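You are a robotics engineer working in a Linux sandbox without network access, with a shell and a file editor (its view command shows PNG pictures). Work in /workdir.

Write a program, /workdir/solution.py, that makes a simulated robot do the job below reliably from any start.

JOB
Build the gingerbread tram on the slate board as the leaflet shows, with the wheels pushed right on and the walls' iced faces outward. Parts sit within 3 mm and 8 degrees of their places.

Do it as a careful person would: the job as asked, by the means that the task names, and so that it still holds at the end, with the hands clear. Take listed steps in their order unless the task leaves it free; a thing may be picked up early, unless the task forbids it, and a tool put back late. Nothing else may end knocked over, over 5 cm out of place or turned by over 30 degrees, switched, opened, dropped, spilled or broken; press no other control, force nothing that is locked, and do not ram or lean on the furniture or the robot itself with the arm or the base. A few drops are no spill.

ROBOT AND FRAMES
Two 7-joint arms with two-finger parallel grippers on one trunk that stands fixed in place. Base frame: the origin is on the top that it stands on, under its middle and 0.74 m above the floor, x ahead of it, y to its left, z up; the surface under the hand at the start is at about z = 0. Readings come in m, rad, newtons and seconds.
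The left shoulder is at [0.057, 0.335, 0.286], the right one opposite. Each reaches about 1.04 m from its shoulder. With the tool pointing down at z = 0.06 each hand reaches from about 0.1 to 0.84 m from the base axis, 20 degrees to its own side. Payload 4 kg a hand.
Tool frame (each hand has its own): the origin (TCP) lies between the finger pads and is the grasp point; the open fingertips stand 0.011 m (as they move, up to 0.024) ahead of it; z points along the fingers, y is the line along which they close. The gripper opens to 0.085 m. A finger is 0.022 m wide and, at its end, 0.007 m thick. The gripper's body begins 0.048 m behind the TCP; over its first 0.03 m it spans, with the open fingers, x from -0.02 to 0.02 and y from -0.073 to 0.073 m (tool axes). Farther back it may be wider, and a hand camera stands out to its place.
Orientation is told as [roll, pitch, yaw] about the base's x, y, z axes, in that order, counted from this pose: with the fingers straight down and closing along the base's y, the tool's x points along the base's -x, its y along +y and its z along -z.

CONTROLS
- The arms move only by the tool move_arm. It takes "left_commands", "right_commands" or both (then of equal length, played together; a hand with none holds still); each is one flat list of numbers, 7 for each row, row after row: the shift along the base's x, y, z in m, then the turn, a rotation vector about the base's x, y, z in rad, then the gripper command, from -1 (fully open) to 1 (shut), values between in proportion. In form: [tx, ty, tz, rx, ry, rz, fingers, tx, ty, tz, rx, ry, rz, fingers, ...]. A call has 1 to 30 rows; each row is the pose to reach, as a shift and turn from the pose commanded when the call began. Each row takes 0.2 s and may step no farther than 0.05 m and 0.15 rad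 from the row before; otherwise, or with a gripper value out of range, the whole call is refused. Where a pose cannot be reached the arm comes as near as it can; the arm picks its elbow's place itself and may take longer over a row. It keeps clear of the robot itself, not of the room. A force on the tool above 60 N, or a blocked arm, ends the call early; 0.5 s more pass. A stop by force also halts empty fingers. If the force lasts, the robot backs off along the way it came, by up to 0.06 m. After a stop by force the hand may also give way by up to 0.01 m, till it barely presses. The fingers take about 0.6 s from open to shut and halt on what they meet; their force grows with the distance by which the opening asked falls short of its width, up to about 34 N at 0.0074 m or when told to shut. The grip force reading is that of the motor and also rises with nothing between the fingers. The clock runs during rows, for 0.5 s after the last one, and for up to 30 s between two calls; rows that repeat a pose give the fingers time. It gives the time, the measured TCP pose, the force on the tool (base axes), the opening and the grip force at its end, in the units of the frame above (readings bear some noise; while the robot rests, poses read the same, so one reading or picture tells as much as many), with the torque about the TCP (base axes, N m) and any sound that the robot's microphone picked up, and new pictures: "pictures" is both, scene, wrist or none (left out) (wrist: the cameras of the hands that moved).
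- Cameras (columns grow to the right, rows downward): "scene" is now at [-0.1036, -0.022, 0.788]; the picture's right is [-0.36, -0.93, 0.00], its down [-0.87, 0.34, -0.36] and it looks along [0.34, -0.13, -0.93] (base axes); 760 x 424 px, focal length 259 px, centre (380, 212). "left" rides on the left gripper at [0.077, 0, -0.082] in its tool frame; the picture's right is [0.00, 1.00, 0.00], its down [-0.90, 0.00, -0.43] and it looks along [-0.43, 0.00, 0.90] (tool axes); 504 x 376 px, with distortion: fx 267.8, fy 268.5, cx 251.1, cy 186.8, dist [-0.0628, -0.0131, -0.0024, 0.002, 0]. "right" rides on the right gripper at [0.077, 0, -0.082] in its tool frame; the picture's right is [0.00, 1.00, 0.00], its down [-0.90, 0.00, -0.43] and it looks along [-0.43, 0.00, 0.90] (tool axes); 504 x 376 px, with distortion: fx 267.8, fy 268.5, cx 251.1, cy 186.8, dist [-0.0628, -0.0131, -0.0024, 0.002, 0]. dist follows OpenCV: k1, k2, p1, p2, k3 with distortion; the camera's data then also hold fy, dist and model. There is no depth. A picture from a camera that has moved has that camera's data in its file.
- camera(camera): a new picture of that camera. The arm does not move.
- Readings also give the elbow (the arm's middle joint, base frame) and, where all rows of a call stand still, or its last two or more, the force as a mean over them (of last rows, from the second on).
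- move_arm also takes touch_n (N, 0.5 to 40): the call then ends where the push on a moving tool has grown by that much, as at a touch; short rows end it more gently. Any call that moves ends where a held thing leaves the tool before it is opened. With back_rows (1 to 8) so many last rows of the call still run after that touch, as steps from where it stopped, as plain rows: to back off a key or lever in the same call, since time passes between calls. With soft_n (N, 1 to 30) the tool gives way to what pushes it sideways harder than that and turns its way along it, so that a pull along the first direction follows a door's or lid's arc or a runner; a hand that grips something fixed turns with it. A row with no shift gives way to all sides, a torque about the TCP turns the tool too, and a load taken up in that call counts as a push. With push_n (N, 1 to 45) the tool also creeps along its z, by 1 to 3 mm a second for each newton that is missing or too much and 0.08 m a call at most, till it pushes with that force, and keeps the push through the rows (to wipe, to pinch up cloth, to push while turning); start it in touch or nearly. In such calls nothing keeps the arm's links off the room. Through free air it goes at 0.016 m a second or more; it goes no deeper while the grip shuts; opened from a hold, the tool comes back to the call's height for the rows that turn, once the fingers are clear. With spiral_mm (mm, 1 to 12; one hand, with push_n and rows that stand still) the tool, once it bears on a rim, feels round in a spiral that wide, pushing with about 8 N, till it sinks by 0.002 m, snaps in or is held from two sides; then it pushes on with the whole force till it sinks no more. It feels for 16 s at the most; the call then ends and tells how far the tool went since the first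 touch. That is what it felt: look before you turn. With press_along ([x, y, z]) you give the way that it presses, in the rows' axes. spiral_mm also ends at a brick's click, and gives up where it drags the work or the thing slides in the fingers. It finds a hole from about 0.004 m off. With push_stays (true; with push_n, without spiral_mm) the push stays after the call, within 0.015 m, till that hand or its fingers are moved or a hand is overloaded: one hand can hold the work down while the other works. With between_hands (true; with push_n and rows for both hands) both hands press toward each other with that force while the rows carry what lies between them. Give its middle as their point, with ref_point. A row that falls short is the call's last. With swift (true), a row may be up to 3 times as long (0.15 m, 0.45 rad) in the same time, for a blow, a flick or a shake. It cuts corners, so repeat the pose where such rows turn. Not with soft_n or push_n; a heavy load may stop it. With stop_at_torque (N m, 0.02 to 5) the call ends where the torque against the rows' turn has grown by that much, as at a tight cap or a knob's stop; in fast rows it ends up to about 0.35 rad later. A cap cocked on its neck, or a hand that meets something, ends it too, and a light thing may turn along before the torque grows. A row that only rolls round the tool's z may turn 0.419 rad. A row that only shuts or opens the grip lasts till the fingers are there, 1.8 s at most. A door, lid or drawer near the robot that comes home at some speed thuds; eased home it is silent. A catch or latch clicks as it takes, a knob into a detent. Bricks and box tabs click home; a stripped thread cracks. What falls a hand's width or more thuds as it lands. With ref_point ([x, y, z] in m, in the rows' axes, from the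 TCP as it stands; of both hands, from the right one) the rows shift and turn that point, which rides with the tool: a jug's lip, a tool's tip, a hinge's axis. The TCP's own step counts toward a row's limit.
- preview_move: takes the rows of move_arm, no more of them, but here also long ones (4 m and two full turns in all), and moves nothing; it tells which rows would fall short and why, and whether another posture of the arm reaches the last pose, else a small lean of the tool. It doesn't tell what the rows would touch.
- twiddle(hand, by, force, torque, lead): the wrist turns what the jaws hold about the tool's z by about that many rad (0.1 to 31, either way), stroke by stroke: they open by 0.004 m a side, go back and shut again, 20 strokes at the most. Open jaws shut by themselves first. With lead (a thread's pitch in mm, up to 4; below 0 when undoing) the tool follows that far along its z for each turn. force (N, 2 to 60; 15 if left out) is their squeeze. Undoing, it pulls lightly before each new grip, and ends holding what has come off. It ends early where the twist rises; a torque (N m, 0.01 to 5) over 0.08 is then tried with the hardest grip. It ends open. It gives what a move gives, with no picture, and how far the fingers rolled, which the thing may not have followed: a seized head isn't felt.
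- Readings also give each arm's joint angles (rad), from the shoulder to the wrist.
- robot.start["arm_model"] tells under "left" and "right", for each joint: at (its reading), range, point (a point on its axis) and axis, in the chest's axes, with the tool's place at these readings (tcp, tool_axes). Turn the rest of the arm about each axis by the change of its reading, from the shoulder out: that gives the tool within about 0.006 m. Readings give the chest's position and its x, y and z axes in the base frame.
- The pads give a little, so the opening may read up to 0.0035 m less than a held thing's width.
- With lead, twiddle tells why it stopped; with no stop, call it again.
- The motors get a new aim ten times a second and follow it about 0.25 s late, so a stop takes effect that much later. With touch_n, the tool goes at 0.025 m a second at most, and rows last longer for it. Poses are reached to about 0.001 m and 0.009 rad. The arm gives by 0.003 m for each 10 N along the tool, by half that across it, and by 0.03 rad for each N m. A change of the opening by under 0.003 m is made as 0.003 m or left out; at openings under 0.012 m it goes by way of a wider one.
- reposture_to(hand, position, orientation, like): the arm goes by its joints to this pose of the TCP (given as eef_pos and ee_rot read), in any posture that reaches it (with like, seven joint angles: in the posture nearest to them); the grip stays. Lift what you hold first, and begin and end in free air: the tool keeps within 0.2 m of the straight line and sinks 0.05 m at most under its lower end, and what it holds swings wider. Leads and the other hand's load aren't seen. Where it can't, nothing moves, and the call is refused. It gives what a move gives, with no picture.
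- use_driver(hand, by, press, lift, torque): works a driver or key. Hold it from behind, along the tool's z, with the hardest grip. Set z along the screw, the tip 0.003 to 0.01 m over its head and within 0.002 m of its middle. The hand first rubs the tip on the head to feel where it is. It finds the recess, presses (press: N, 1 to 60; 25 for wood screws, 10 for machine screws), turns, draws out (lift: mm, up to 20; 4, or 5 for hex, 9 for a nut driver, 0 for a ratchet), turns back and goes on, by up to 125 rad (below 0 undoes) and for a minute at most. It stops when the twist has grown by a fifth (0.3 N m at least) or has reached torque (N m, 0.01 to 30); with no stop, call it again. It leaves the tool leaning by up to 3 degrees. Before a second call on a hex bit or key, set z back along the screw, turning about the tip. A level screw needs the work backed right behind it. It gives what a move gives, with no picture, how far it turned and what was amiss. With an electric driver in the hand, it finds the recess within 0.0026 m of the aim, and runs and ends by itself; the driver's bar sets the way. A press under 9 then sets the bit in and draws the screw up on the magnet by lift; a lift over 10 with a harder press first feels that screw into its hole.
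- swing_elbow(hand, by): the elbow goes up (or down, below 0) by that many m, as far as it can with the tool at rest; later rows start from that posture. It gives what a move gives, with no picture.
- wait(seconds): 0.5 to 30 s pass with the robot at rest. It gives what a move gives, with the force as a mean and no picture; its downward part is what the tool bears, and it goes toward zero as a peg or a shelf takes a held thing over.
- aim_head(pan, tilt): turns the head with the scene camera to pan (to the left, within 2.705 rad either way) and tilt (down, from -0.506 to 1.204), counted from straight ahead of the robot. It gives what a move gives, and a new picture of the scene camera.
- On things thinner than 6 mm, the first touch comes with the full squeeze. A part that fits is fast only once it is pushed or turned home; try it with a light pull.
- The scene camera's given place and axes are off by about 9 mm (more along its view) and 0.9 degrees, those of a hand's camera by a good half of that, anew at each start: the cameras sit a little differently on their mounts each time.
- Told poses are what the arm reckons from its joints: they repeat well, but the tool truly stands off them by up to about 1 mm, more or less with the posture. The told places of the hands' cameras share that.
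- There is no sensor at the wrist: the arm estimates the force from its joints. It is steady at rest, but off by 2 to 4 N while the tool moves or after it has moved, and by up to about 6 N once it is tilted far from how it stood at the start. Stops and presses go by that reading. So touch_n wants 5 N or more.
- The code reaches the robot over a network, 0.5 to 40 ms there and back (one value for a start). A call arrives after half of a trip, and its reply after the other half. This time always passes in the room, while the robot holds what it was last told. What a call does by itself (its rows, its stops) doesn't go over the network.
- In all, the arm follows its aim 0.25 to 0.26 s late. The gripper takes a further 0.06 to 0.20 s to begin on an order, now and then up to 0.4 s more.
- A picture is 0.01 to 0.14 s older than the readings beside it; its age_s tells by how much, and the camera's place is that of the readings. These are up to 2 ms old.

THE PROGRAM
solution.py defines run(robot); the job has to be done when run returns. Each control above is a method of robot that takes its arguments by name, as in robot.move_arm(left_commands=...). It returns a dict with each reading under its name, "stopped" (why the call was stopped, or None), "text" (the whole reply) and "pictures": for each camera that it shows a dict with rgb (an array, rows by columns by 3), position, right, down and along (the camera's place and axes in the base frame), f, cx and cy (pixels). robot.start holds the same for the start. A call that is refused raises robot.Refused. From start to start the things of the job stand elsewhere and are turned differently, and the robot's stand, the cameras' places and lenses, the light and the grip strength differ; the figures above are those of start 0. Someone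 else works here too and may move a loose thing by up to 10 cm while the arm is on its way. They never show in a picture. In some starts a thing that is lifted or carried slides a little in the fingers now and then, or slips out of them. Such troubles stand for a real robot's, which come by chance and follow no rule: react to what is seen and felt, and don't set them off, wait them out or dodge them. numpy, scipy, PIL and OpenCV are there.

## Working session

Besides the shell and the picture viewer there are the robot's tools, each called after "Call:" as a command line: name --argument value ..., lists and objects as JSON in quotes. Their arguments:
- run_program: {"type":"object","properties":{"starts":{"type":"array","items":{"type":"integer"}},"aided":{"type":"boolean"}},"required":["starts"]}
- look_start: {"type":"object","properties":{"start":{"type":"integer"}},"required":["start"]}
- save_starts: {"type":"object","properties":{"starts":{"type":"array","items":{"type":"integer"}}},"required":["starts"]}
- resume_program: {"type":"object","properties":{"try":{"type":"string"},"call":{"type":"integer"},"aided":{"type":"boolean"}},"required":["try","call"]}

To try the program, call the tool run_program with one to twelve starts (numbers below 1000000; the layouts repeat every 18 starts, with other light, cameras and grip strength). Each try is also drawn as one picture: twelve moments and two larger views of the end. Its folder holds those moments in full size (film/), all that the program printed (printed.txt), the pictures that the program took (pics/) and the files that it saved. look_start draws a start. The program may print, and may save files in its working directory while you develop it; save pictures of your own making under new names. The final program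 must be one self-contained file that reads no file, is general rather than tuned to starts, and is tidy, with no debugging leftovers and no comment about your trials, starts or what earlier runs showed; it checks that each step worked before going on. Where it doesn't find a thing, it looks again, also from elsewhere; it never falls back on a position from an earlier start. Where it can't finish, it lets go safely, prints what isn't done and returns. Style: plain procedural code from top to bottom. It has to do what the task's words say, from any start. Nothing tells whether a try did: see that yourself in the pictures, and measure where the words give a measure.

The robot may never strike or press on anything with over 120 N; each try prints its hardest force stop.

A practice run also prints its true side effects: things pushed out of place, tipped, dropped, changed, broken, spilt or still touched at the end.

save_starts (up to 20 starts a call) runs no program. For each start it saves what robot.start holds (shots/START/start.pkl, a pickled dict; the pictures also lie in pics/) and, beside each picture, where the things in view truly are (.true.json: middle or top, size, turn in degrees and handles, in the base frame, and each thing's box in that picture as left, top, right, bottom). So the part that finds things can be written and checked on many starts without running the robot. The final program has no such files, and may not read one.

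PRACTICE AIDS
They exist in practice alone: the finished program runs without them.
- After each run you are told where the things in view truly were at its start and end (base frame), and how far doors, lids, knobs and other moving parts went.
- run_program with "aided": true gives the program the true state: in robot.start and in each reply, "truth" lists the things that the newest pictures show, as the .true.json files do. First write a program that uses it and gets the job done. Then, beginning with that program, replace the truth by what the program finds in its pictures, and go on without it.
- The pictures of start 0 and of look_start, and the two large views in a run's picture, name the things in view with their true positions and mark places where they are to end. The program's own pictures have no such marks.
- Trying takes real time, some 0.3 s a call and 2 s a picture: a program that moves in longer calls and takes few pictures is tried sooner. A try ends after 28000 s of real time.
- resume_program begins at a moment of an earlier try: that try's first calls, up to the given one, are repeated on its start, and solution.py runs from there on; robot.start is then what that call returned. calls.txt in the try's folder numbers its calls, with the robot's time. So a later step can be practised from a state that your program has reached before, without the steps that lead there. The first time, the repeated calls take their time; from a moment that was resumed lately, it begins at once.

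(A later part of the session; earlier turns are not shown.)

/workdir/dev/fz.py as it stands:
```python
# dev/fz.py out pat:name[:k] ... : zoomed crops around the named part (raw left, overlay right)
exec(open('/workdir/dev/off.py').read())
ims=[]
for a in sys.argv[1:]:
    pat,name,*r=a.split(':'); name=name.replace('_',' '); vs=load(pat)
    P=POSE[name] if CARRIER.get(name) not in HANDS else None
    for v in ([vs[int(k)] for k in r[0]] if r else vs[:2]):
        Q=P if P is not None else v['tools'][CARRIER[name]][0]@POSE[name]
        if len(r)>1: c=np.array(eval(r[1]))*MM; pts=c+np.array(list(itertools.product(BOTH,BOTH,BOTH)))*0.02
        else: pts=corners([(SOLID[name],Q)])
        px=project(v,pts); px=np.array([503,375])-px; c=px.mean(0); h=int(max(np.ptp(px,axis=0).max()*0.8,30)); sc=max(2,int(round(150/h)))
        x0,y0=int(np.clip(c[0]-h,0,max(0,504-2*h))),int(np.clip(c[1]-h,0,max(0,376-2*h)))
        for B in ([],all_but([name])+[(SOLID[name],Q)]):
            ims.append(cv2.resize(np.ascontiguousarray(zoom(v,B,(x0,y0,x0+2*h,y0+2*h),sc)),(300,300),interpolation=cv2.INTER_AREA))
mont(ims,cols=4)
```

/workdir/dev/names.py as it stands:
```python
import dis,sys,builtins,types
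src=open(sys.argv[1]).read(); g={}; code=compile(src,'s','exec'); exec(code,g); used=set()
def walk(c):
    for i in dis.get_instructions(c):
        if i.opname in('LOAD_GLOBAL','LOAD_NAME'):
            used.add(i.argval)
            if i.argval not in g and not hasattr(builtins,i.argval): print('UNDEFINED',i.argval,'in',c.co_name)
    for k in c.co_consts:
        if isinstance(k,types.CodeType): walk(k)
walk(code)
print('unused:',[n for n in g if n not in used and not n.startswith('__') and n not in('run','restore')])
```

Call:
run_program --starts '[7,100,101,102,103,104,105,106,107,108,109,110]'

```text
start 7: the program ran to its end; ended at 1128 s after 510 calls; force stops 0; side effects: none; picture: runs/045_start7/film.png
truly, at the start (base frame, m): slate board middle [0.283, 0.033, 0.03], turned 1.0 degrees; chocolate wheel middle [0.187, 0.314, 0.02], turned -70.0 degrees; chocolate wheel middle [0.234, 0.331, 0.02], turned -70.0 degrees; chocolate wheel middle [0.211, 0.248, 0.02], turned -70.0 degrees; chocolate wheel middle [0.258, 0.265, 0.02], turned -70.0 degrees; gingerbread floor middle [0.057, -0.154, 0.012], turned 84.0 degrees; gingerbread end wall middle [0.365, 0.354, 0.053], turned -102.0 degrees; gingerbread end wall middle [0.34, 0.236, 0.053], turned -102.0 degrees; gingerbread side wall middle [0.305, -0.157, 0.036], turned -92.0 degrees; gingerbread side wall middle [0.357, -0.159, 0.036], turned -92.0 degrees; gingerbread roof middle [0.254, -0.364, 0.01], turned -24.0 degrees; marzipan sign middle [0.202, 0.152, 0.009], turned -143.0 degrees; marzipan sign middle [0.056, 0.086, 0.009], turned 92.0 degrees; chocolate pantograph middle [0.315, 0.453, 0.033], turned -64.0 degrees; biscuit holder middle [0.315, 0.453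, 0.01], turned -64.0 degrees; biscuit holder middle [0.352, 0.295, 0.011], turned -102.0 degrees
truly, at the end (base frame, m): slate board middle [0.283, 0.033, 0.03], turned 1.0 degrees; chocolate wheel middle [0.316, 0.014, 0.031], turned -179.0 degrees; gingerbread floor middle [0.283, 0.033, 0.058], turned 1.0 degrees; gingerbread end wall middle [0.353, 0.034, 0.087], turned 91.0 degrees; gingerbread end wall middle [0.213, 0.031, 0.087], turned -89.0 degrees; gingerbread side wall middle [0.282, 0.057, 0.086], turned -179.0 degrees; gingerbread roof middle [0.284, 0.032, 0.126], turned -179.0 degrees; marzipan sign middle [0.353, 0.034, 0.131], turned 91.0 degrees; marzipan sign middle [0.214, 0.031, 0.131], turned 91.0 degrees; chocolate pantograph middle [0.284, 0.033, 0.149], turned -179.0 degrees; biscuit holder middle [0.315, 0.453, 0.01], turned -65.0 degrees
The tram is built.

start 100: the program ran to its end; ended at 2263 s after 1072 calls; force stops 0; side effects: none; picture: runs/045_start100/film.png
truly, at the start (base frame, m): slate board middle [0.39, -0.17, 0.03], turned -67.0 degrees; chocolate wheel middle [0.151, 0.072, 0.02], turned -89.0 degrees; chocolate wheel middle [0.201, 0.073, 0.02], turned -89.0 degrees; chocolate wheel middle [0.152, 0.002, 0.02], turned -89.0 degrees; chocolate wheel middle [0.202, 0.003, 0.02], turned -89.0 degrees; gingerbread floor middle [0.201, -0.522, 0.012], turned 142.0 degrees; gingerbread end wall middle [0.414, 0.201, 0.053], turned -82.0 degrees; gingerbread end wall middle [0.432, 0.082, 0.053], turned -82.0 degrees; gingerbread side wall middle [0.47, -0.414, 0.036], turned -93.0 degrees; gingerbread side wall middle [0.521, -0.417, 0.036], turned -93.0 degrees; gingerbread roof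 middle [0.321, -0.387, 0.01], turned 178.0 degrees; marzipan sign middle [0.113, -0.26, 0.009], turned -36.0 degrees; marzipan sign middle [0.094, -0.044, 0.009], turned -57.0 degrees; chocolate pantograph middle [0.305, 0.213, 0.033], turned -99.0 degrees; biscuit holder middle [0.496, -0.416, 0.01], turned -93.0 degrees; leaflet middle [0.659, -0.162, 0.133], turned -89.0 degrees
truly, at the end (base frame, m): slate board middle [0.389, -0.17, 0.03], turned -67.0 degrees; chocolate wheel middle [0.358, -0.148, 0.031], turned 113.0 degrees; chocolate wheel middle [0.383, -0.207, 0.03], turned 113.0 degrees; gingerbread floor middle [0.389, -0.17, 0.058], turned -67.0 degrees; gingerbread end wall middle [0.361, -0.106, 0.087], turned -157.0 degrees; gingerbread end wall middle [0.416, -0.235, 0.087], turned 23.0 degrees; gingerbread side wall middle [0.368, -0.18, 0.086], turned -67.0 degrees; gingerbread side wall middle [0.41, -0.161, 0.086], turned 113.0 degrees; gingerbread roof middle [0.388, -0.17, 0.126], turned -67.0 degrees; marzipan sign middle [0.361, -0.105, 0.131], turned 23.0 degrees; marzipan sign middle [0.416, -0.234, 0.131], turned 23.0 degrees; chocolate pantograph middle [0.305, 0.213, 0.033], turned -99.0 degrees
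No picture from there: no hand gets there
The wheel 3 has come off.
Trouble with the wheel 3: the wheel 3 is nowhere to be seen
Trouble with the wheel 3: the fingers have missed the wheel 3
Trouble with the wheel 3: the wheel 3 is not where it was seen
Trouble with the wheel 3: the wheel 3 is nowhere to be seen
Stopping: the wheel 3 could not be set in
Not done: wheel 3, pantograph

start 101: the program ran to its end; ended at 1087 s after 506 calls; force stops 0; side effects: none; picture: runs/045_start101/film.png
truly, at the start (base frame, m): slate board middle [0.341, 0.058, 0.03], turned -164.0 degrees; chocolate wheel middle [0.162, 0.277, 0.02], turned -67.0 degrees; chocolate wheel middle [0.208, 0.296, 0.02], turned -67.0 degrees; chocolate wheel middle [0.189, 0.212, 0.02], turned -67.0 degrees; chocolate wheel middle [0.235, 0.231, 0.02], turned -67.0 degrees; gingerbread floor middle [0.089, -0.165, 0.012], turned 144.0 degrees; gingerbread end wall middle [0.359, 0.331, 0.053], turned -73.0 degrees; gingerbread end wall middle [0.393, 0.216, 0.053], turned -73.0 degrees; gingerbread side wall middle [0.385, -0.187, 0.036], turned -101.0 degrees; gingerbread side wall middle [0.436, -0.197, 0.036], turned -101.0 degrees; gingerbread roof middle [0.271, -0.208, 0.01], turned -80.0 degrees; marzipan sign middle [0.175, 0.105, 0.009], turned 21.0 degrees; marzipan sign middle [0.137, -0.05, 0.009], turned 171.0 degrees; chocolate pantograph middle [0.183, 0.386, 0.033], turned -119.0 degrees; biscuit holder middle [0.411, -0.192, 0.01], turned -101.0 degrees; leaflet middle [0.641, 0.161, 0.133], turned -92.0 degrees
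truly, at the end (base frame, m): slate board middle [0.341, 0.058, 0.03], turned -164.0 degrees; chocolate wheel middle [0.366, 0.086, 0.03], turned 16.0 degrees; chocolate wheel middle [0.305, 0.068, 0.03], turned 16.0 degrees; gingerbread floor middle [0.341, 0.058, 0.058], turned -164.0 degrees; gingerbread end wall middle [0.408, 0.076, 0.087], turned 106.0 degrees; gingerbread end wall middle [0.274, 0.039, 0.087], turned -74.0 degrees; gingerbread side wall middle [0.335, 0.08, 0.086], turned -164.0 degrees; gingerbread side wall middle [0.347, 0.036, 0.086], turned 16.0 degrees; gingerbread roof middle [0.341, 0.057, 0.126], turned -164.0 degrees; marzipan sign middle [0.274, 0.039, 0.131], turned -74.0 degrees; marzipan sign middle [0.408, 0.076, 0.131], turned 106.0 degrees; chocolate pantograph middle [0.341, 0.057, 0.149], turned -164.0 degrees; biscuit holder middle [0.184, 0.386, 0.01], turned -120.0 degrees
Trouble with the sign 2: the sign 2 has been moved
Trouble with the sign 2: the sign 2 has been moved
The tram is built.

start 102: the program ran to its end; ended at 1017 s after 479 calls; force stops 0; side effects: none; picture: runs/045_start102/film.png
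truly, at the start (base frame, m): slate board middle [0.346, -0.066, 0.03], turned -86.0 degrees; chocolate wheel middle [0.265, 0.214, 0.02], turned -103.0 degrees; chocolate wheel middle [0.313, 0.203, 0.02], turned -103.0 degrees; chocolate wheel middle [0.249, 0.146, 0.02], turned -103.0 degrees; chocolate wheel middle [0.298, 0.134, 0.02], turned -103.0 degrees; gingerbread floor middle [0.16, -0.04, 0.012], turned -76.0 degrees; gingerbread end wall middle [0.416, 0.289, 0.053], turned -54.0 degrees; gingerbread end wall middle [0.488, 0.192, 0.053], turned -54.0 degrees; gingerbread side wall middle [0.478, -0.286, 0.036], turned -76.0 degrees; gingerbread side wall middle [0.529, -0.273, 0.036], turned -76.0 degrees; gingerbread roof middle [0.348, -0.329, 0.01], turned -88.0 degrees; marzipan sign middle [0.175, 0.09, 0.009], turned 111.0 degrees; marzipan sign middle [0.479, -0.109, 0.009], turned 136.0 degrees; chocolate pantograph middle [0.313, 0.335, 0.033], turned -120.0 degrees; biscuit holder middle [0.503, -0.28, 0.01], turned -76.0 degrees; biscuit holder middle [0.452, 0.241, 0.011], turned -54.0 degrees
truly, at the end (base frame, m): slate board middle [0.345, -0.067, 0.03], turned -86.0 degrees; gingerbread floor middle [0.345, -0.067, 0.058], turned -86.0 degrees; gingerbread end wall middle [0.34, 0.003, 0.087], turned -177.0 degrees; gingerbread end wall middle [0.349, -0.137, 0.087], turned 3.0 degrees; gingerbread side wall middle [0.322, -0.068, 0.086], turned -86.0 degrees; gingerbread side wall middle [0.367, -0.066, 0.086], turned 94.0 degrees; gingerbread roof middle [0.344, -0.067, 0.126], turned -86.0 degrees; marzipan sign middle [0.349, -0.137, 0.131], turned 3.0 degrees; marzipan sign middle [0.34, 0.003, 0.131], turned 4.0 degrees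; chocolate pantograph middle [0.345, -0.067, 0.149], turned -86.0 degrees; toothpick cup middle [0.26, 0.845, 0.031], turned -90.0 degrees; biscuit holder middle [0.314, 0.335, 0.01], turned -121.0 degrees
The tram is built.

start 103: the program ran to its end; ended at 1102 s after 526 calls; force stops 0; side effects: none; picture: runs/045_start103/film.png
truly, at the start (base frame, m): slate board middle [0.306, -0.071, 0.03], turned -82.0 degrees; chocolate wheel middle [0.253, 0.209, 0.02], turned -106.0 degrees; chocolate wheel middle [0.301, 0.195, 0.02], turned -106.0 degrees; chocolate wheel middle [0.234, 0.141, 0.02], turned -106.0 degrees; chocolate wheel middle [0.282, 0.128, 0.02], turned -106.0 degrees; gingerbread floor middle [0.306, -0.326, 0.012], turned 27.0 degrees; gingerbread end wall middle [0.476, 0.248, 0.053], turned -115.0 degrees; gingerbread end wall middle [0.426, 0.139, 0.053], turned -115.0 degrees; gingerbread side wall middle [0.478, -0.34, 0.036], turned -87.0 degrees; gingerbread side wall middle [0.53, -0.337, 0.036], turned -87.0 degrees; gingerbread roof middle [0.491, -0.126, 0.01], turned 90.0 degrees; marzipan sign middle [0.495, -0.002, 0.009], turned -174.0 degrees; chocolate pantograph middle [0.341, 0.296, 0.033], turned -62.0 degrees; biscuit holder middle [0.451, 0.193, 0.011], turned -115.0 degrees; biscuit holder middle [0.341, 0.296, 0.01], turned -62.0 degrees; biscuit holder middle [0.504, -0.338, 0.01], turned -87.0 degrees
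truly, at the end (base frame, m): slate board middle [0.306, -0.071, 0.03], turned -82.0 degrees; gingerbread floor middle [0.306, -0.071, 0.058], turned 99.0 degrees; gingerbread end wall middle [0.296, -0.002, 0.087], turned -171.0 degrees; gingerbread end wall middle [0.317, -0.141, 0.087], turned 9.0 degrees; gingerbread side wall middle [0.284, -0.075, 0.086], turned -81.0 degrees; gingerbread side wall middle [0.329, -0.068, 0.086], turned 99.0 degrees; gingerbread roof middle [0.307, -0.072, 0.126], turned 99.0 degrees; marzipan sign middle [0.317, -0.141, 0.131], turned 9.0 degrees; marzipan sign middle [0.296, -0.003, 0.131], turned -171.0 degrees; chocolate pantograph middle [0.307, -0.072, 0.149], turned 99.0 degrees
The tram is built.

start 104: the program ran to its end; ended at 1025 s after 498 calls; force stops 0; side effects: none; picture: runs/045_start104/film.png
truly, at the start (base frame, m): slate board middle [0.301, 0.105, 0.03], turned -89.0 degrees; chocolate wheel middle [0.276, 0.364, 0.02], turned -99.0 degrees; chocolate wheel middle [0.326, 0.356, 0.02], turned -99.0 degrees; chocolate wheel middle [0.266, 0.294, 0.02], turned -99.0 degrees; chocolate wheel middle [0.315, 0.287, 0.02], turned -99.0 degrees; gingerbread floor middle [0.09, -0.174, 0.012], turned 164.0 degrees; gingerbread end wall middle [0.451, 0.306, 0.053], turned -100.0 degrees; gingerbread end wall middle [0.431, 0.187, 0.053], turned -100.0 degrees; gingerbread side wall middle [0.405, -0.206, 0.036], turned -106.0 degrees; gingerbread side wall middle [0.455, -0.22, 0.036], turned -106.0 degrees; gingerbread roof middle [0.282, -0.127, 0.01], turned -100.0 degrees; marzipan sign middle [0.169, 0.095, 0.009], turned 117.0 degrees; marzipan sign middle [0.402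, -0.018, 0.009], turned 54.0 degrees; chocolate pantograph middle [0.255, 0.485, 0.033], turned -101.0 degrees; biscuit holder middle [0.441, 0.246, 0.011], turned -100.0 degrees; biscuit holder middle [0.43, -0.213, 0.01], turned -106.0 degrees
truly, at the end (base frame, m): slate board middle [0.302, 0.105, 0.03], turned -89.0 degrees; chocolate wheel middle [0.282, 0.137, 0.03], turned -89.0 degrees; chocolate wheel middle [0.282, 0.073, 0.03], turned -89.0 degrees; gingerbread floor middle [0.302, 0.105, 0.058], turned 90.0 degrees; gingerbread end wall middle [0.302, 0.175, 0.087], turned -179.0 degrees; gingerbread end wall middle [0.303, 0.035, 0.087], turned 1.0 degrees; gingerbread side wall middle [0.279, 0.105, 0.086], turned -89.0 degrees; gingerbread roof middle [0.303, 0.105, 0.126], turned 90.0 degrees; marzipan sign middle [0.302, 0.175, 0.131], turned 1.0 degrees; marzipan sign middle [0.303, 0.035, 0.131], turned 1.0 degrees; chocolate pantograph middle [0.303, 0.105, 0.149], turned -89.0 degrees; biscuit holder middle [0.255, 0.485, 0.01], turned -101.0 degrees; biscuit holder middle [0.295, 0.326, 0.006], turned -99.0 degrees
The tram is built.

start 105: the program ran to its end; ended at 1121 s after 518 calls; force stops 0; side effects: none; picture: runs/045_start105/film.png
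truly, at the start (base frame, m): slate board middle [0.362, -0.038, 0.03], turned -85.0 degrees; chocolate wheel middle [0.25, 0.225, 0.02], turned -120.0 degrees; chocolate wheel middle [0.293, 0.2, 0.02], turned -120.0 degrees; chocolate wheel middle [0.215, 0.164, 0.02], turned -120.0 degrees; chocolate wheel middle [0.259, 0.14, 0.02], turned -120.0 degrees; gingerbread floor middle [0.184, -0.136, 0.012], turned -112.0 degrees; gingerbread end wall middle [0.401, 0.283, 0.053], turned -64.0 degrees; gingerbread end wall middle [0.455, 0.176, 0.053], turned -64.0 degrees; gingerbread side wall middle [0.444, -0.32, 0.036], turned -105.0 degrees; gingerbread side wall middle [0.495, -0.333, 0.036], turned -105.0 degrees; gingerbread roof middle [0.325, -0.331, 0.01], turned -100.0 degrees; marzipan sign middle [0.174, 0.004, 0.009], turned 34.0 degrees; marzipan sign middle [0.471, -0.089, 0.009], turned 51.0 degrees; chocolate pantograph middle [0.307, 0.343, 0.033], turned -58.0 degrees; biscuit holder middle [0.428, 0.229, 0.011], turned -64.0 degrees; biscuit holder middle [0.47, -0.326, 0.01], turned -105.0 degrees
truly, at the end (base frame, m): slate board middle [0.362, -0.038, 0.03], turned -85.0 degrees; gingerbread floor middle [0.362, -0.039, 0.058], turned 95.0 degrees; gingerbread end wall middle [0.357, 0.031, 0.087], turned -175.0 degrees; gingerbread end wall middle [0.368, -0.109, 0.087], turned 5.0 degrees; gingerbread side wall middle [0.34, -0.041, 0.086], turned -86.0 degrees; gingerbread side wall middle [0.385, -0.037, 0.086], turned 95.0 degrees; gingerbread roof middle [0.363, -0.039, 0.126], turned -85.0 degrees; marzipan sign middle [0.358, 0.031, 0.131], turned -175.0 degrees; marzipan sign middle [0.369, -0.109, 0.131], turned 5.0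 degrees; chocolate pantograph middle [0.364, -0.039, 0.149], turned -85.0 degrees; biscuit holder middle [0.308, 0.343, 0.01], turned -58.0 degrees
Trouble with the floor: stopped in row 6 (left hand): the held thing left the tool; the commanded pose is now the measured one
The tram is built.

start 106: the program ran to its end; ended at 1123 s after 517 calls; force stops 0; side effects: none; picture: runs/045_start106/film.png
truly, at the start (base frame, m): slate board middle [0.433, 0.042, 0.03], turned -1.0 degrees; chocolate wheel middle [0.26, 0.31, 0.02], turned -90.0 degrees; chocolate wheel middle [0.31, 0.31, 0.02], turned -90.0 degrees; chocolate wheel middle [0.26, 0.24, 0.02], turned -90.0 degrees; chocolate wheel middle [0.31, 0.24, 0.02], turned -90.0 degrees; gingerbread floor middle [0.224, -0.104, 0.012], turned -95.0 degrees; gingerbread end wall middle [0.449, 0.279, 0.053], turned -121.0 degrees; gingerbread end wall middle [0.388, 0.176, 0.053], turned -121.0 degrees; gingerbread side wall middle [0.475, -0.158, 0.036], turned -79.0 degrees; gingerbread side wall middle [0.526, -0.149, 0.036], turned -79.0 degrees; gingerbread roof middle [0.364, -0.342, 0.01], turned 88.0 degrees; marzipan sign middle [0.245, 0.121, 0.009], turned -19.0 degrees; marzipan sign middle [0.091, -0.015, 0.009], turned 117.0 degrees; chocolate pantograph middle [0.208, 0.419, 0.033], turned -114.0 degrees; biscuit holder middle [0.418, 0.228, 0.011], turned -121.0 degrees; biscuit holder middle [0.285, 0.275, 0.006], turned -90.0 degrees
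truly, at the end (base frame, m): slate board middle [0.433, 0.042, 0.03], turned 0.0 degrees; gingerbread floor middle [0.432, 0.042, 0.058], turned 180.0 degrees; gingerbread end wall middle [0.502, 0.042, 0.087], turned 89.0 degrees; gingerbread end wall middle [0.362, 0.043, 0.087], turned -91.0 degrees; gingerbread side wall middle [0.432, 0.065, 0.086], turned 180.0 degrees; gingerbread side wall middle [0.432, 0.019, 0.086], turned -1.0 degrees; gingerbread roof middle [0.433, 0.042, 0.126], turned -1.0 degrees; marzipan sign middle [0.503, 0.042, 0.131], turned -90.0 degrees; marzipan sign middle [0.362, 0.043, 0.131], turned -90.0 degrees; chocolate pantograph middle [0.433, 0.042, 0.149], turned 179.0 degrees; biscuit holder middle [0.208, 0.419, 0.01], turned -114.0 degrees
Trouble with the floor: the floor has been moved
Trouble with the floor: the floor has been moved
The tram is built.

start 107: the program ran to its end; ended at 1001 s after 508 calls; force stops 0; side effects: none; picture: runs/045_start107/film.png
truly, at the start (base frame, m): slate board middle [0.387, 0.065, 0.03], turned -24.0 degrees; chocolate wheel middle [0.184, 0.305, 0.02], turned -99.0 degrees; chocolate wheel middle [0.234, 0.297, 0.02], turned -99.0 degrees; chocolate wheel middle [0.173, 0.236, 0.02], turned -99.0 degrees; chocolate wheel middle [0.222, 0.228, 0.02], turned -99.0 degrees; gingerbread floor middle [0.1, -0.133, 0.012], turned -147.0 degrees; gingerbread end wall middle [0.399, 0.368, 0.053], turned -71.0 degrees; gingerbread end wall middle [0.438, 0.254, 0.053], turned -71.0 degrees; gingerbread side wall middle [0.461, -0.251, 0.036], turned -105.0 degrees; gingerbread side wall middle [0.511, -0.265, 0.036], turned -105.0 degrees; gingerbread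 roof middle [0.367, -0.218, 0.01], turned -95.0 degrees; marzipan sign middle [0.177, 0.02, 0.009], turned 114.0 degrees; marzipan sign middle [0.543, -0.117, 0.009], turned -99.0 degrees; chocolate pantograph middle [0.411, 0.46, 0.033], turned -95.0 degrees; biscuit holder middle [0.418, 0.311, 0.011], turned -71.0 degrees; biscuit holder middle [0.486, -0.258, 0.01], turned -105.0 degrees
truly, at the end (base frame, m): slate board middle [0.387, 0.065, 0.03], turned -24.0 degrees; chocolate wheel middle [0.35, 0.06, 0.03], turned 156.0 degrees; chocolate wheel middle [0.409, 0.034, 0.03], turned 156.0 degrees; gingerbread floor middle [0.388, 0.064, 0.058], turned 156.0 degrees; gingerbread end wall middle [0.324, 0.093, 0.087], turned -114.0 degrees; gingerbread end wall middle [0.452, 0.036, 0.087], turned 66.0 degrees; gingerbread side wall middle [0.379, 0.044, 0.086], turned -24.0 degrees; gingerbread side wall middle [0.398, 0.086, 0.086], turned 156.0 degrees; gingerbread roof middle [0.389, 0.065, 0.126], turned -24.0 degrees; marzipan sign middle [0.324, 0.093, 0.131], turned 66.0 degrees; marzipan sign middle [0.453, 0.036, 0.131], turned 66.0 degrees; chocolate pantograph middle [0.389, 0.064, 0.149], turned 156.0 degrees; biscuit holder middle [0.412, 0.46, 0.01], turned -95.0 degrees
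The tram is built.

start 108: the program ran to its end; ended at 1263 s after 600 calls; force stops 0; side effects: none; picture: runs/045_start108/film.png
truly, at the start (base frame, m): slate board middle [0.375, -0.054, 0.03], turned -84.0 degrees; chocolate wheel middle [0.173, 0.218, 0.02], turned -123.0 degrees; chocolate wheel middle [0.215, 0.191, 0.02], turned -123.0 degrees; chocolate wheel middle [0.135, 0.16, 0.02], turned -123.0 degrees; chocolate wheel middle [0.177, 0.132, 0.02], turned -123.0 degrees; gingerbread floor middle [0.234, -0.25, 0.012], turned -170.0 degrees; gingerbread end wall middle [0.393, 0.294, 0.053], turned -87.0 degrees; gingerbread end wall middle [0.399, 0.174, 0.053], turned -87.0 degrees; gingerbread side wall middle [0.481, -0.315, 0.036], turned -107.0 degrees; gingerbread side wall middle [0.53, -0.33, 0.036], turned -107.0 degrees; gingerbread roof middle [0.384, -0.282, 0.01], turned -88.0 degrees; marzipan sign middle [0.468, 0.118, 0.009], turned 36.0 degrees; marzipan sign middle [0.231, -0.061, 0.009], turned -65.0 degrees; chocolate pantograph middle [0.316, 0.2, 0.033], turned -107.0 degrees; biscuit holder middle [0.396, 0.234, 0.011], turned -87.0 degrees; biscuit holder middle [0.505, -0.323, 0.01], turned -107.0 degrees
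truly, at the end (base frame, m): slate board middle [0.375, -0.054, 0.03], turned -84.0 degrees; chocolate wheel middle [0.352, -0.024, 0.03], turned 96.0 degrees; chocolate wheel middle [0.359, -0.088, 0.03], turned -84.0 degrees; gingerbread floor middle [0.375, -0.054, 0.058], turned 96.0 degrees; gingerbread end wall middle [0.368, 0.015, 0.087], turned -173.0 degrees; gingerbread end wall middle [0.383, -0.124, 0.087], turned 6.0 degrees; gingerbread side wall middle [0.353, -0.058, 0.086], turned -84.0 degrees; gingerbread side wall middle [0.398, -0.052, 0.086], turned 96.0 degrees; gingerbread roof middle [0.376, -0.055, 0.126], turned -84.0 degrees; marzipan sign middle [0.384, -0.125, 0.131], turned -174.0 degrees; marzipan sign middle [0.369, 0.014, 0.131], turned -174.0 degrees; chocolate pantograph middle [0.377, -0.055, 0.149], turned -84.0 degrees
Trouble with the side wall 1: stopped in row 4 (right hand): the held thing left the tool; the commanded pose is now the measured one
Trouble with the side wall 1: the side wall 1 was hemmed in
No handing over there: the right arm cannot get there
Trouble with the side wall 2: the side wall holder has been moved
The tram is built.

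start 109: the program ran to its end; ended at 1193 s after 542 calls; force stops 0; side effects: none; picture: runs/045_start109/film.png
truly, at the start (base frame, m): slate board middle [0.379, 0.061, 0.03], turned -88.0 degrees; chocolate wheel middle [0.177, 0.246, 0.02], turned -103.0 degrees; chocolate wheel middle [0.226, 0.235, 0.02], turned -103.0 degrees; chocolate wheel middle [0.161, 0.178, 0.02], turned -103.0 degrees; chocolate wheel middle [0.21, 0.167, 0.02], turned -103.0 degrees; gingerbread floor middle [0.11, -0.084, 0.012], turned -80.0 degrees; gingerbread end wall middle [0.428, 0.363, 0.053], turned -104.0 degrees; gingerbread end wall middle [0.399, 0.246, 0.053], turned -104.0 degrees; gingerbread side wall middle [0.463, -0.245, 0.036], turned -77.0 degrees; gingerbread side wall middle [0.514, -0.233, 0.036], turned -77.0 degrees; gingerbread roof middle [0.31, -0.245, 0.01], turned -155.0 degrees; marzipan sign middle [0.277, -0.003, 0.009], turned -68.0 degrees; marzipan sign middle [0.197, 0.087, 0.009], turned -179.0 degrees; chocolate pantograph middle [0.232, 0.364, 0.033], turned -115.0 degrees; biscuit holder middle [0.414, 0.305, 0.011], turned -104.0 degrees; biscuit holder middle [0.488, -0.239, 0.01], turned -77.0 degrees
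truly, at the end (base frame, m): slate board middle [0.379, 0.061, 0.03], turned -88.0 degrees; chocolate wheel middle [0.358, 0.092, 0.03], turned 92.0 degrees; chocolate wheel middle [0.398, 0.093, 0.03], turned 92.0 degrees; chocolate wheel middle [0.36, 0.028, 0.03], turned -88.0 degrees; chocolate wheel middle [0.4, 0.029, 0.031], turned 92.0 degrees; gingerbread floor middle [0.379, 0.06, 0.058], turned 92.0 degrees; gingerbread end wall middle [0.377, 0.131, 0.087], turned -178.0 degrees; gingerbread end wall middle [0.381, -0.009, 0.087], turned 2.0 degrees; gingerbread side wall middle [0.355, 0.06, 0.086], turned -88.0 degrees; gingerbread side wall middle [0.403, 0.062, 0.086], turned 92.0 degrees; gingerbread roof middle [0.379, 0.061, 0.126], turned -88.0 degrees; marzipan sign middle [0.381, -0.009, 0.131], turned 2.0 degrees; marzipan sign middle [0.377, 0.131, 0.131], turned 2.0 degrees; chocolate pantograph middle [0.378, 0.06, 0.149], turned 92.0 degrees; biscuit holder middle [0.232, 0.364, 0.01], turned -115.0 degrees
Trouble with the roof: the roof is not as expected
The tram is built.

start 110: the program ran to its end; ended at 1104 s after 520 calls; force stops 0; side effects: none; picture: runs/045_start110/film.png
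truly, at the start (base frame, m): slate board middle [0.391, -0.077, 0.03], turned 132.0 degrees; chocolate wheel middle [0.23, 0.17, 0.02], turned -72.0 degrees; chocolate wheel middle [0.278, 0.185, 0.02], turned -72.0 degrees; chocolate wheel middle [0.251, 0.103, 0.02], turned -72.0 degrees; chocolate wheel middle [0.299, 0.118, 0.02], turned -72.0 degrees; gingerbread floor middle [0.192, -0.284, 0.012], turned -101.0 degrees; gingerbread end wall middle [0.409, 0.276, 0.053], turned -97.0 degrees; gingerbread end wall middle [0.394, 0.156, 0.053], turned -97.0 degrees; gingerbread side wall middle [0.482, -0.358, 0.036], turned -75.0 degrees; gingerbread side wall middle [0.533, -0.345, 0.036], turned -75.0 degrees; gingerbread roof middle [0.37, -0.445, 0.01], turned -90.0 degrees; marzipan sign middle [0.502, 0.097, 0.009], turned 126.0 degrees; marzipan sign middle [0.147, -0.024, 0.009], turned 49.0 degrees; chocolate pantograph middle [0.25, 0.34, 0.033], turned -53.0 degrees; biscuit holder middle [0.507, -0.352, 0.01], turned -75.0 degrees; biscuit holder middle [0.401, 0.216, 0.011], turned -97.0 degrees
truly, at the end (base frame, m): slate board middle [0.391, -0.077, 0.03], turned 132.0 degrees; chocolate wheel middle [0.384, -0.04, 0.03], turned 132.0 degrees; chocolate wheel middle [0.397, -0.114, 0.031], turned 132.0 degrees; chocolate wheel middle [0.426, -0.088, 0.03], turned -48.0 degrees; gingerbread floor middle [0.391, -0.077, 0.058], turned -48.0 degrees; gingerbread end wall middle [0.345, -0.025, 0.087], turned -138.0 degrees; gingerbread end wall middle [0.438, -0.129, 0.087], turned 42.0 degrees; gingerbread side wall middle [0.374, -0.092, 0.086], turned -49.0 degrees; gingerbread side wall middle [0.408, -0.062, 0.086], turned 132.0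 degrees; gingerbread roof middle [0.391, -0.077, 0.126], turned -48.0 degrees; marzipan sign middle [0.438, -0.129, 0.131], turned 42.0 degrees; marzipan sign middle [0.345, -0.025, 0.131], turned -138.0 degrees; chocolate pantograph middle [0.392, -0.077, 0.149], turned -48.0 degrees; biscuit holder middle [0.25, 0.339, 0.01], turned -53.0 degrees
The tram is built.
```

```bash
cd /workdir; grep -E "GONE" -B3 runs/045_start100/log.txt | cut -c1-140; ls runs/045_start100/*_off.pkl; grep -h -B4 TROUBLE runs/045_start101/log.txt runs/045_start106/log.txt runs/045_start109/log.txt | cut -c1-150;  grep -A12 "second grip" runs/045_start108/log.txt | head -24| cut -c1-250; grep -h firmer -B1 runs/045_*/log.txt | head; python dev/fz.py "045_start100/$(basename runs/045_start100/*_off.pkl .pkl):wheel_3"
```

```text
[492 1044/1509] place [ 387.85 -168.21    0.82] [ 0.06  0.05 -0.01 -0.04 -2.13  0.1 ] 0.942 343
[492 1044/1509]   shows sign 2 0.923
[492 1044/1509] CHECK sign 2 [-0.35 -0.15  0.12 -9.59 -5.93  0.57] 0.778 123 True
[492 1044/1510] GONE wheel 3
runs/045_start100/s492_wheel_3_off.pkl
[419 878/1155]   shows sign 1 0.905
[419 878/1155] CHECK sign 1 [-0.13  0.03 -0.24  5.26 -6.06 -0.07] 0.795 140 True
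[419 878/1166] grip sign 2 ('right', 0, 1, 0, 0, 180) 0.311 True [ 0.    0.   25.42]
[425 898/1176]   spot sign 2 [ 1.24  0.72  1.32 -0.07 -1.59 -3.29] 0.968 90
[427 900/1177] TROUBLE sign 2 the sign 2 has been moved
[430 903/1183] grip sign 2 ('right', 0, 0, 0, 0, 180) 0.403 True [ 0.    0.   23.92]
[435 917/1192]   spot sign 2 [-53.9   20.54   0.29   1.32   2.4   32.72] 0.963 79
[435 917/1192] TROUBLE sign 2 the sign 2 has been moved
--
[196 473/694]   shows wheel 4 0.680
[196 473/694] CHECK wheel 4 [-0.08  0.14  0.17  9.35  1.03 -7.08] 0.553 26 True
[196 473/702] grip floor ('right', 0, 1, 0, 0, 180) 0.264 True [ 0.    0.   20.42]
[202 492/718]   spot floor [-0.54 -0.66  0.65  0.54  1.15 -1.25] 0.956 452
[204 494/721] TROUBLE floor the floor has been moved
[207 496/731] grip floor ('right', 0, 0, 0, 0, 0) 0.249 True [ 0.    0.   19.92]
[212 504/740]   spot floor [-74.09 -17.2   -0.06  -0.91  -2.74   7.05] 0.937 433
[212 504/740] TROUBLE floor the floor has been moved
--
[360 770/1026] CHECK side wall 2 [-0.01  0.16  0.31  7.02 -1.41  0.4 ] 0.751 295 True
[360 770/1029] grip roof ('left', 0, 0, 0, 0, 0) 0.325 True [ 0.    0.   29.82]
[366 790/1039]   spot roof [ 0.63  2.15 -1.12  1.53 -0.98 -4.24] 0.975 635
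[368 792/1042] part roof [ 0.    0.01  0.01  1.28 -0.13  0.08] 0.476 689 z 0.615
[368 792/1042] TROUBLE roof the roof is not as expected
[374 792/1094] second grip ('left', 0, 0, 0, 0, 180) 0.025 1.005
[375 792/1097] detour
[377 800/1101] detour by rows
[378 800/1101] preview right hand would fall short: row 7, 8, 9, 10, 11, 12, 13, 14, 15, 16, 17, 18, 19, 20, 21, 22, 23, 24, 25, 26 (row 7: joint 6, 7 at its end (1 is at the shoulder); short by 0.006 m and 0.157 rad; anoth
[378 800/1101] second grip ('left', 0, 0, 0, 0, 180) 0.025 1.473
[388 828/1126] width 5.800 29.400 [0.4, 0.5, 2.5]
[395 851/1150] held side wall 1 [ -0.85  -0.43   0.41 -10.5  -10.53   4.13] 0.928 64 0.928 1
[395 851/1152]   spot board [0.4  0.15 0.26 3.36 0.94 1.19] 0.889 592
[397 853/1162] place [375.24 -54.75  -0.04] [ 0.05 -0.22 -0.36 -2.76  0.46  1.84] 0.881 348
[401 868/1179] across [-0.19 -0.92 -0.96  0.56 -0.98  2.93] 0.869 346
[401 868/1183] held side wall 1 [ 0.14 -0.53  2.58 -0.7   5.78  8.14] 0.884 228 0.884 2
[401 868/1184] place [375.54 -54.85   0.09] [-0.11 -0.29 -0.45 -3.82 -0.12  2.25] 0.860 429
[406 881/1197] pushed [-0.68 -0.15 21.77] [-0.6, -0.2, 2.4]
[408 881/1201] across [-0.36 -0.73 -1.2   1.08 -0.53  3.94] 0.814 271
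[408 881/1202] held side wall 1 [-0.13 -0.01  0.43  2.24 -5.83  1.49] 0.947 142 0.947 2
[408 881/1204] place [375.67 -54.62   0.17] [ 0.14 -0.28 -0.35 -2.32  0.59  1.29] 0.788 430
[408 881/1204] caught side wall 1 [21.08 21.45] [1.04 1.31] 0.007
[839 1760/2099] width 23.500 0.100 [0.8, 0.4, -0.5]
[840 1760/2099] firmer 19.500 0.100
--
[397 843/1098] width 33.600 4.800 [0.9, -0.1, 0.2]
[398 845/1099] firmer 33.100 13.200
--
[448 941/1212] width 33.600 4.900 [-0.2, 0.6, -0.2]
[449 942/1213] firmer 33.100 13.000
--
[415 837/1165] width 33.600 5.600 [0.2, -0.1, 0.7]
```

View /workdir/tmp/a.png

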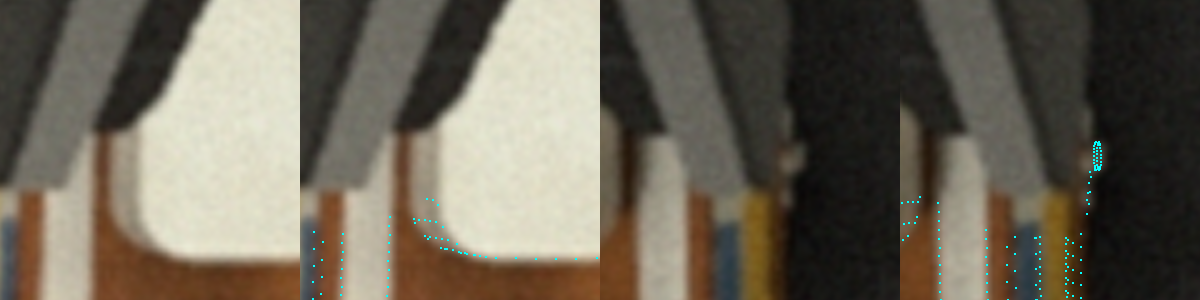

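```bash
cd /workdir && wc -l src/*.py && cat dev/build.sh && grep -n "note_gaps" -r src | head
```

```text
  280 src/a_geom.py
  103 src/b_parts.py
  223 src/c_see.py
  198 src/d_move.py
  329 src/e_world.py
  669 src/f_build.py
 1802 total
#!/bin/bash
# dev/build.sh [extra files] : concatenates src + dev hooks into solution.py
cd /workdir; cat src/[a-z]_*.py dev/hooks.py "$@" > solution.py; python dev/names.py solution.py && wc -l solution.py
src/f_build.py:389:def note_gaps(views):
src/f_build.py:481:    note_gaps(earlier)
src/f_build.py:531:    note_gaps(views)
```

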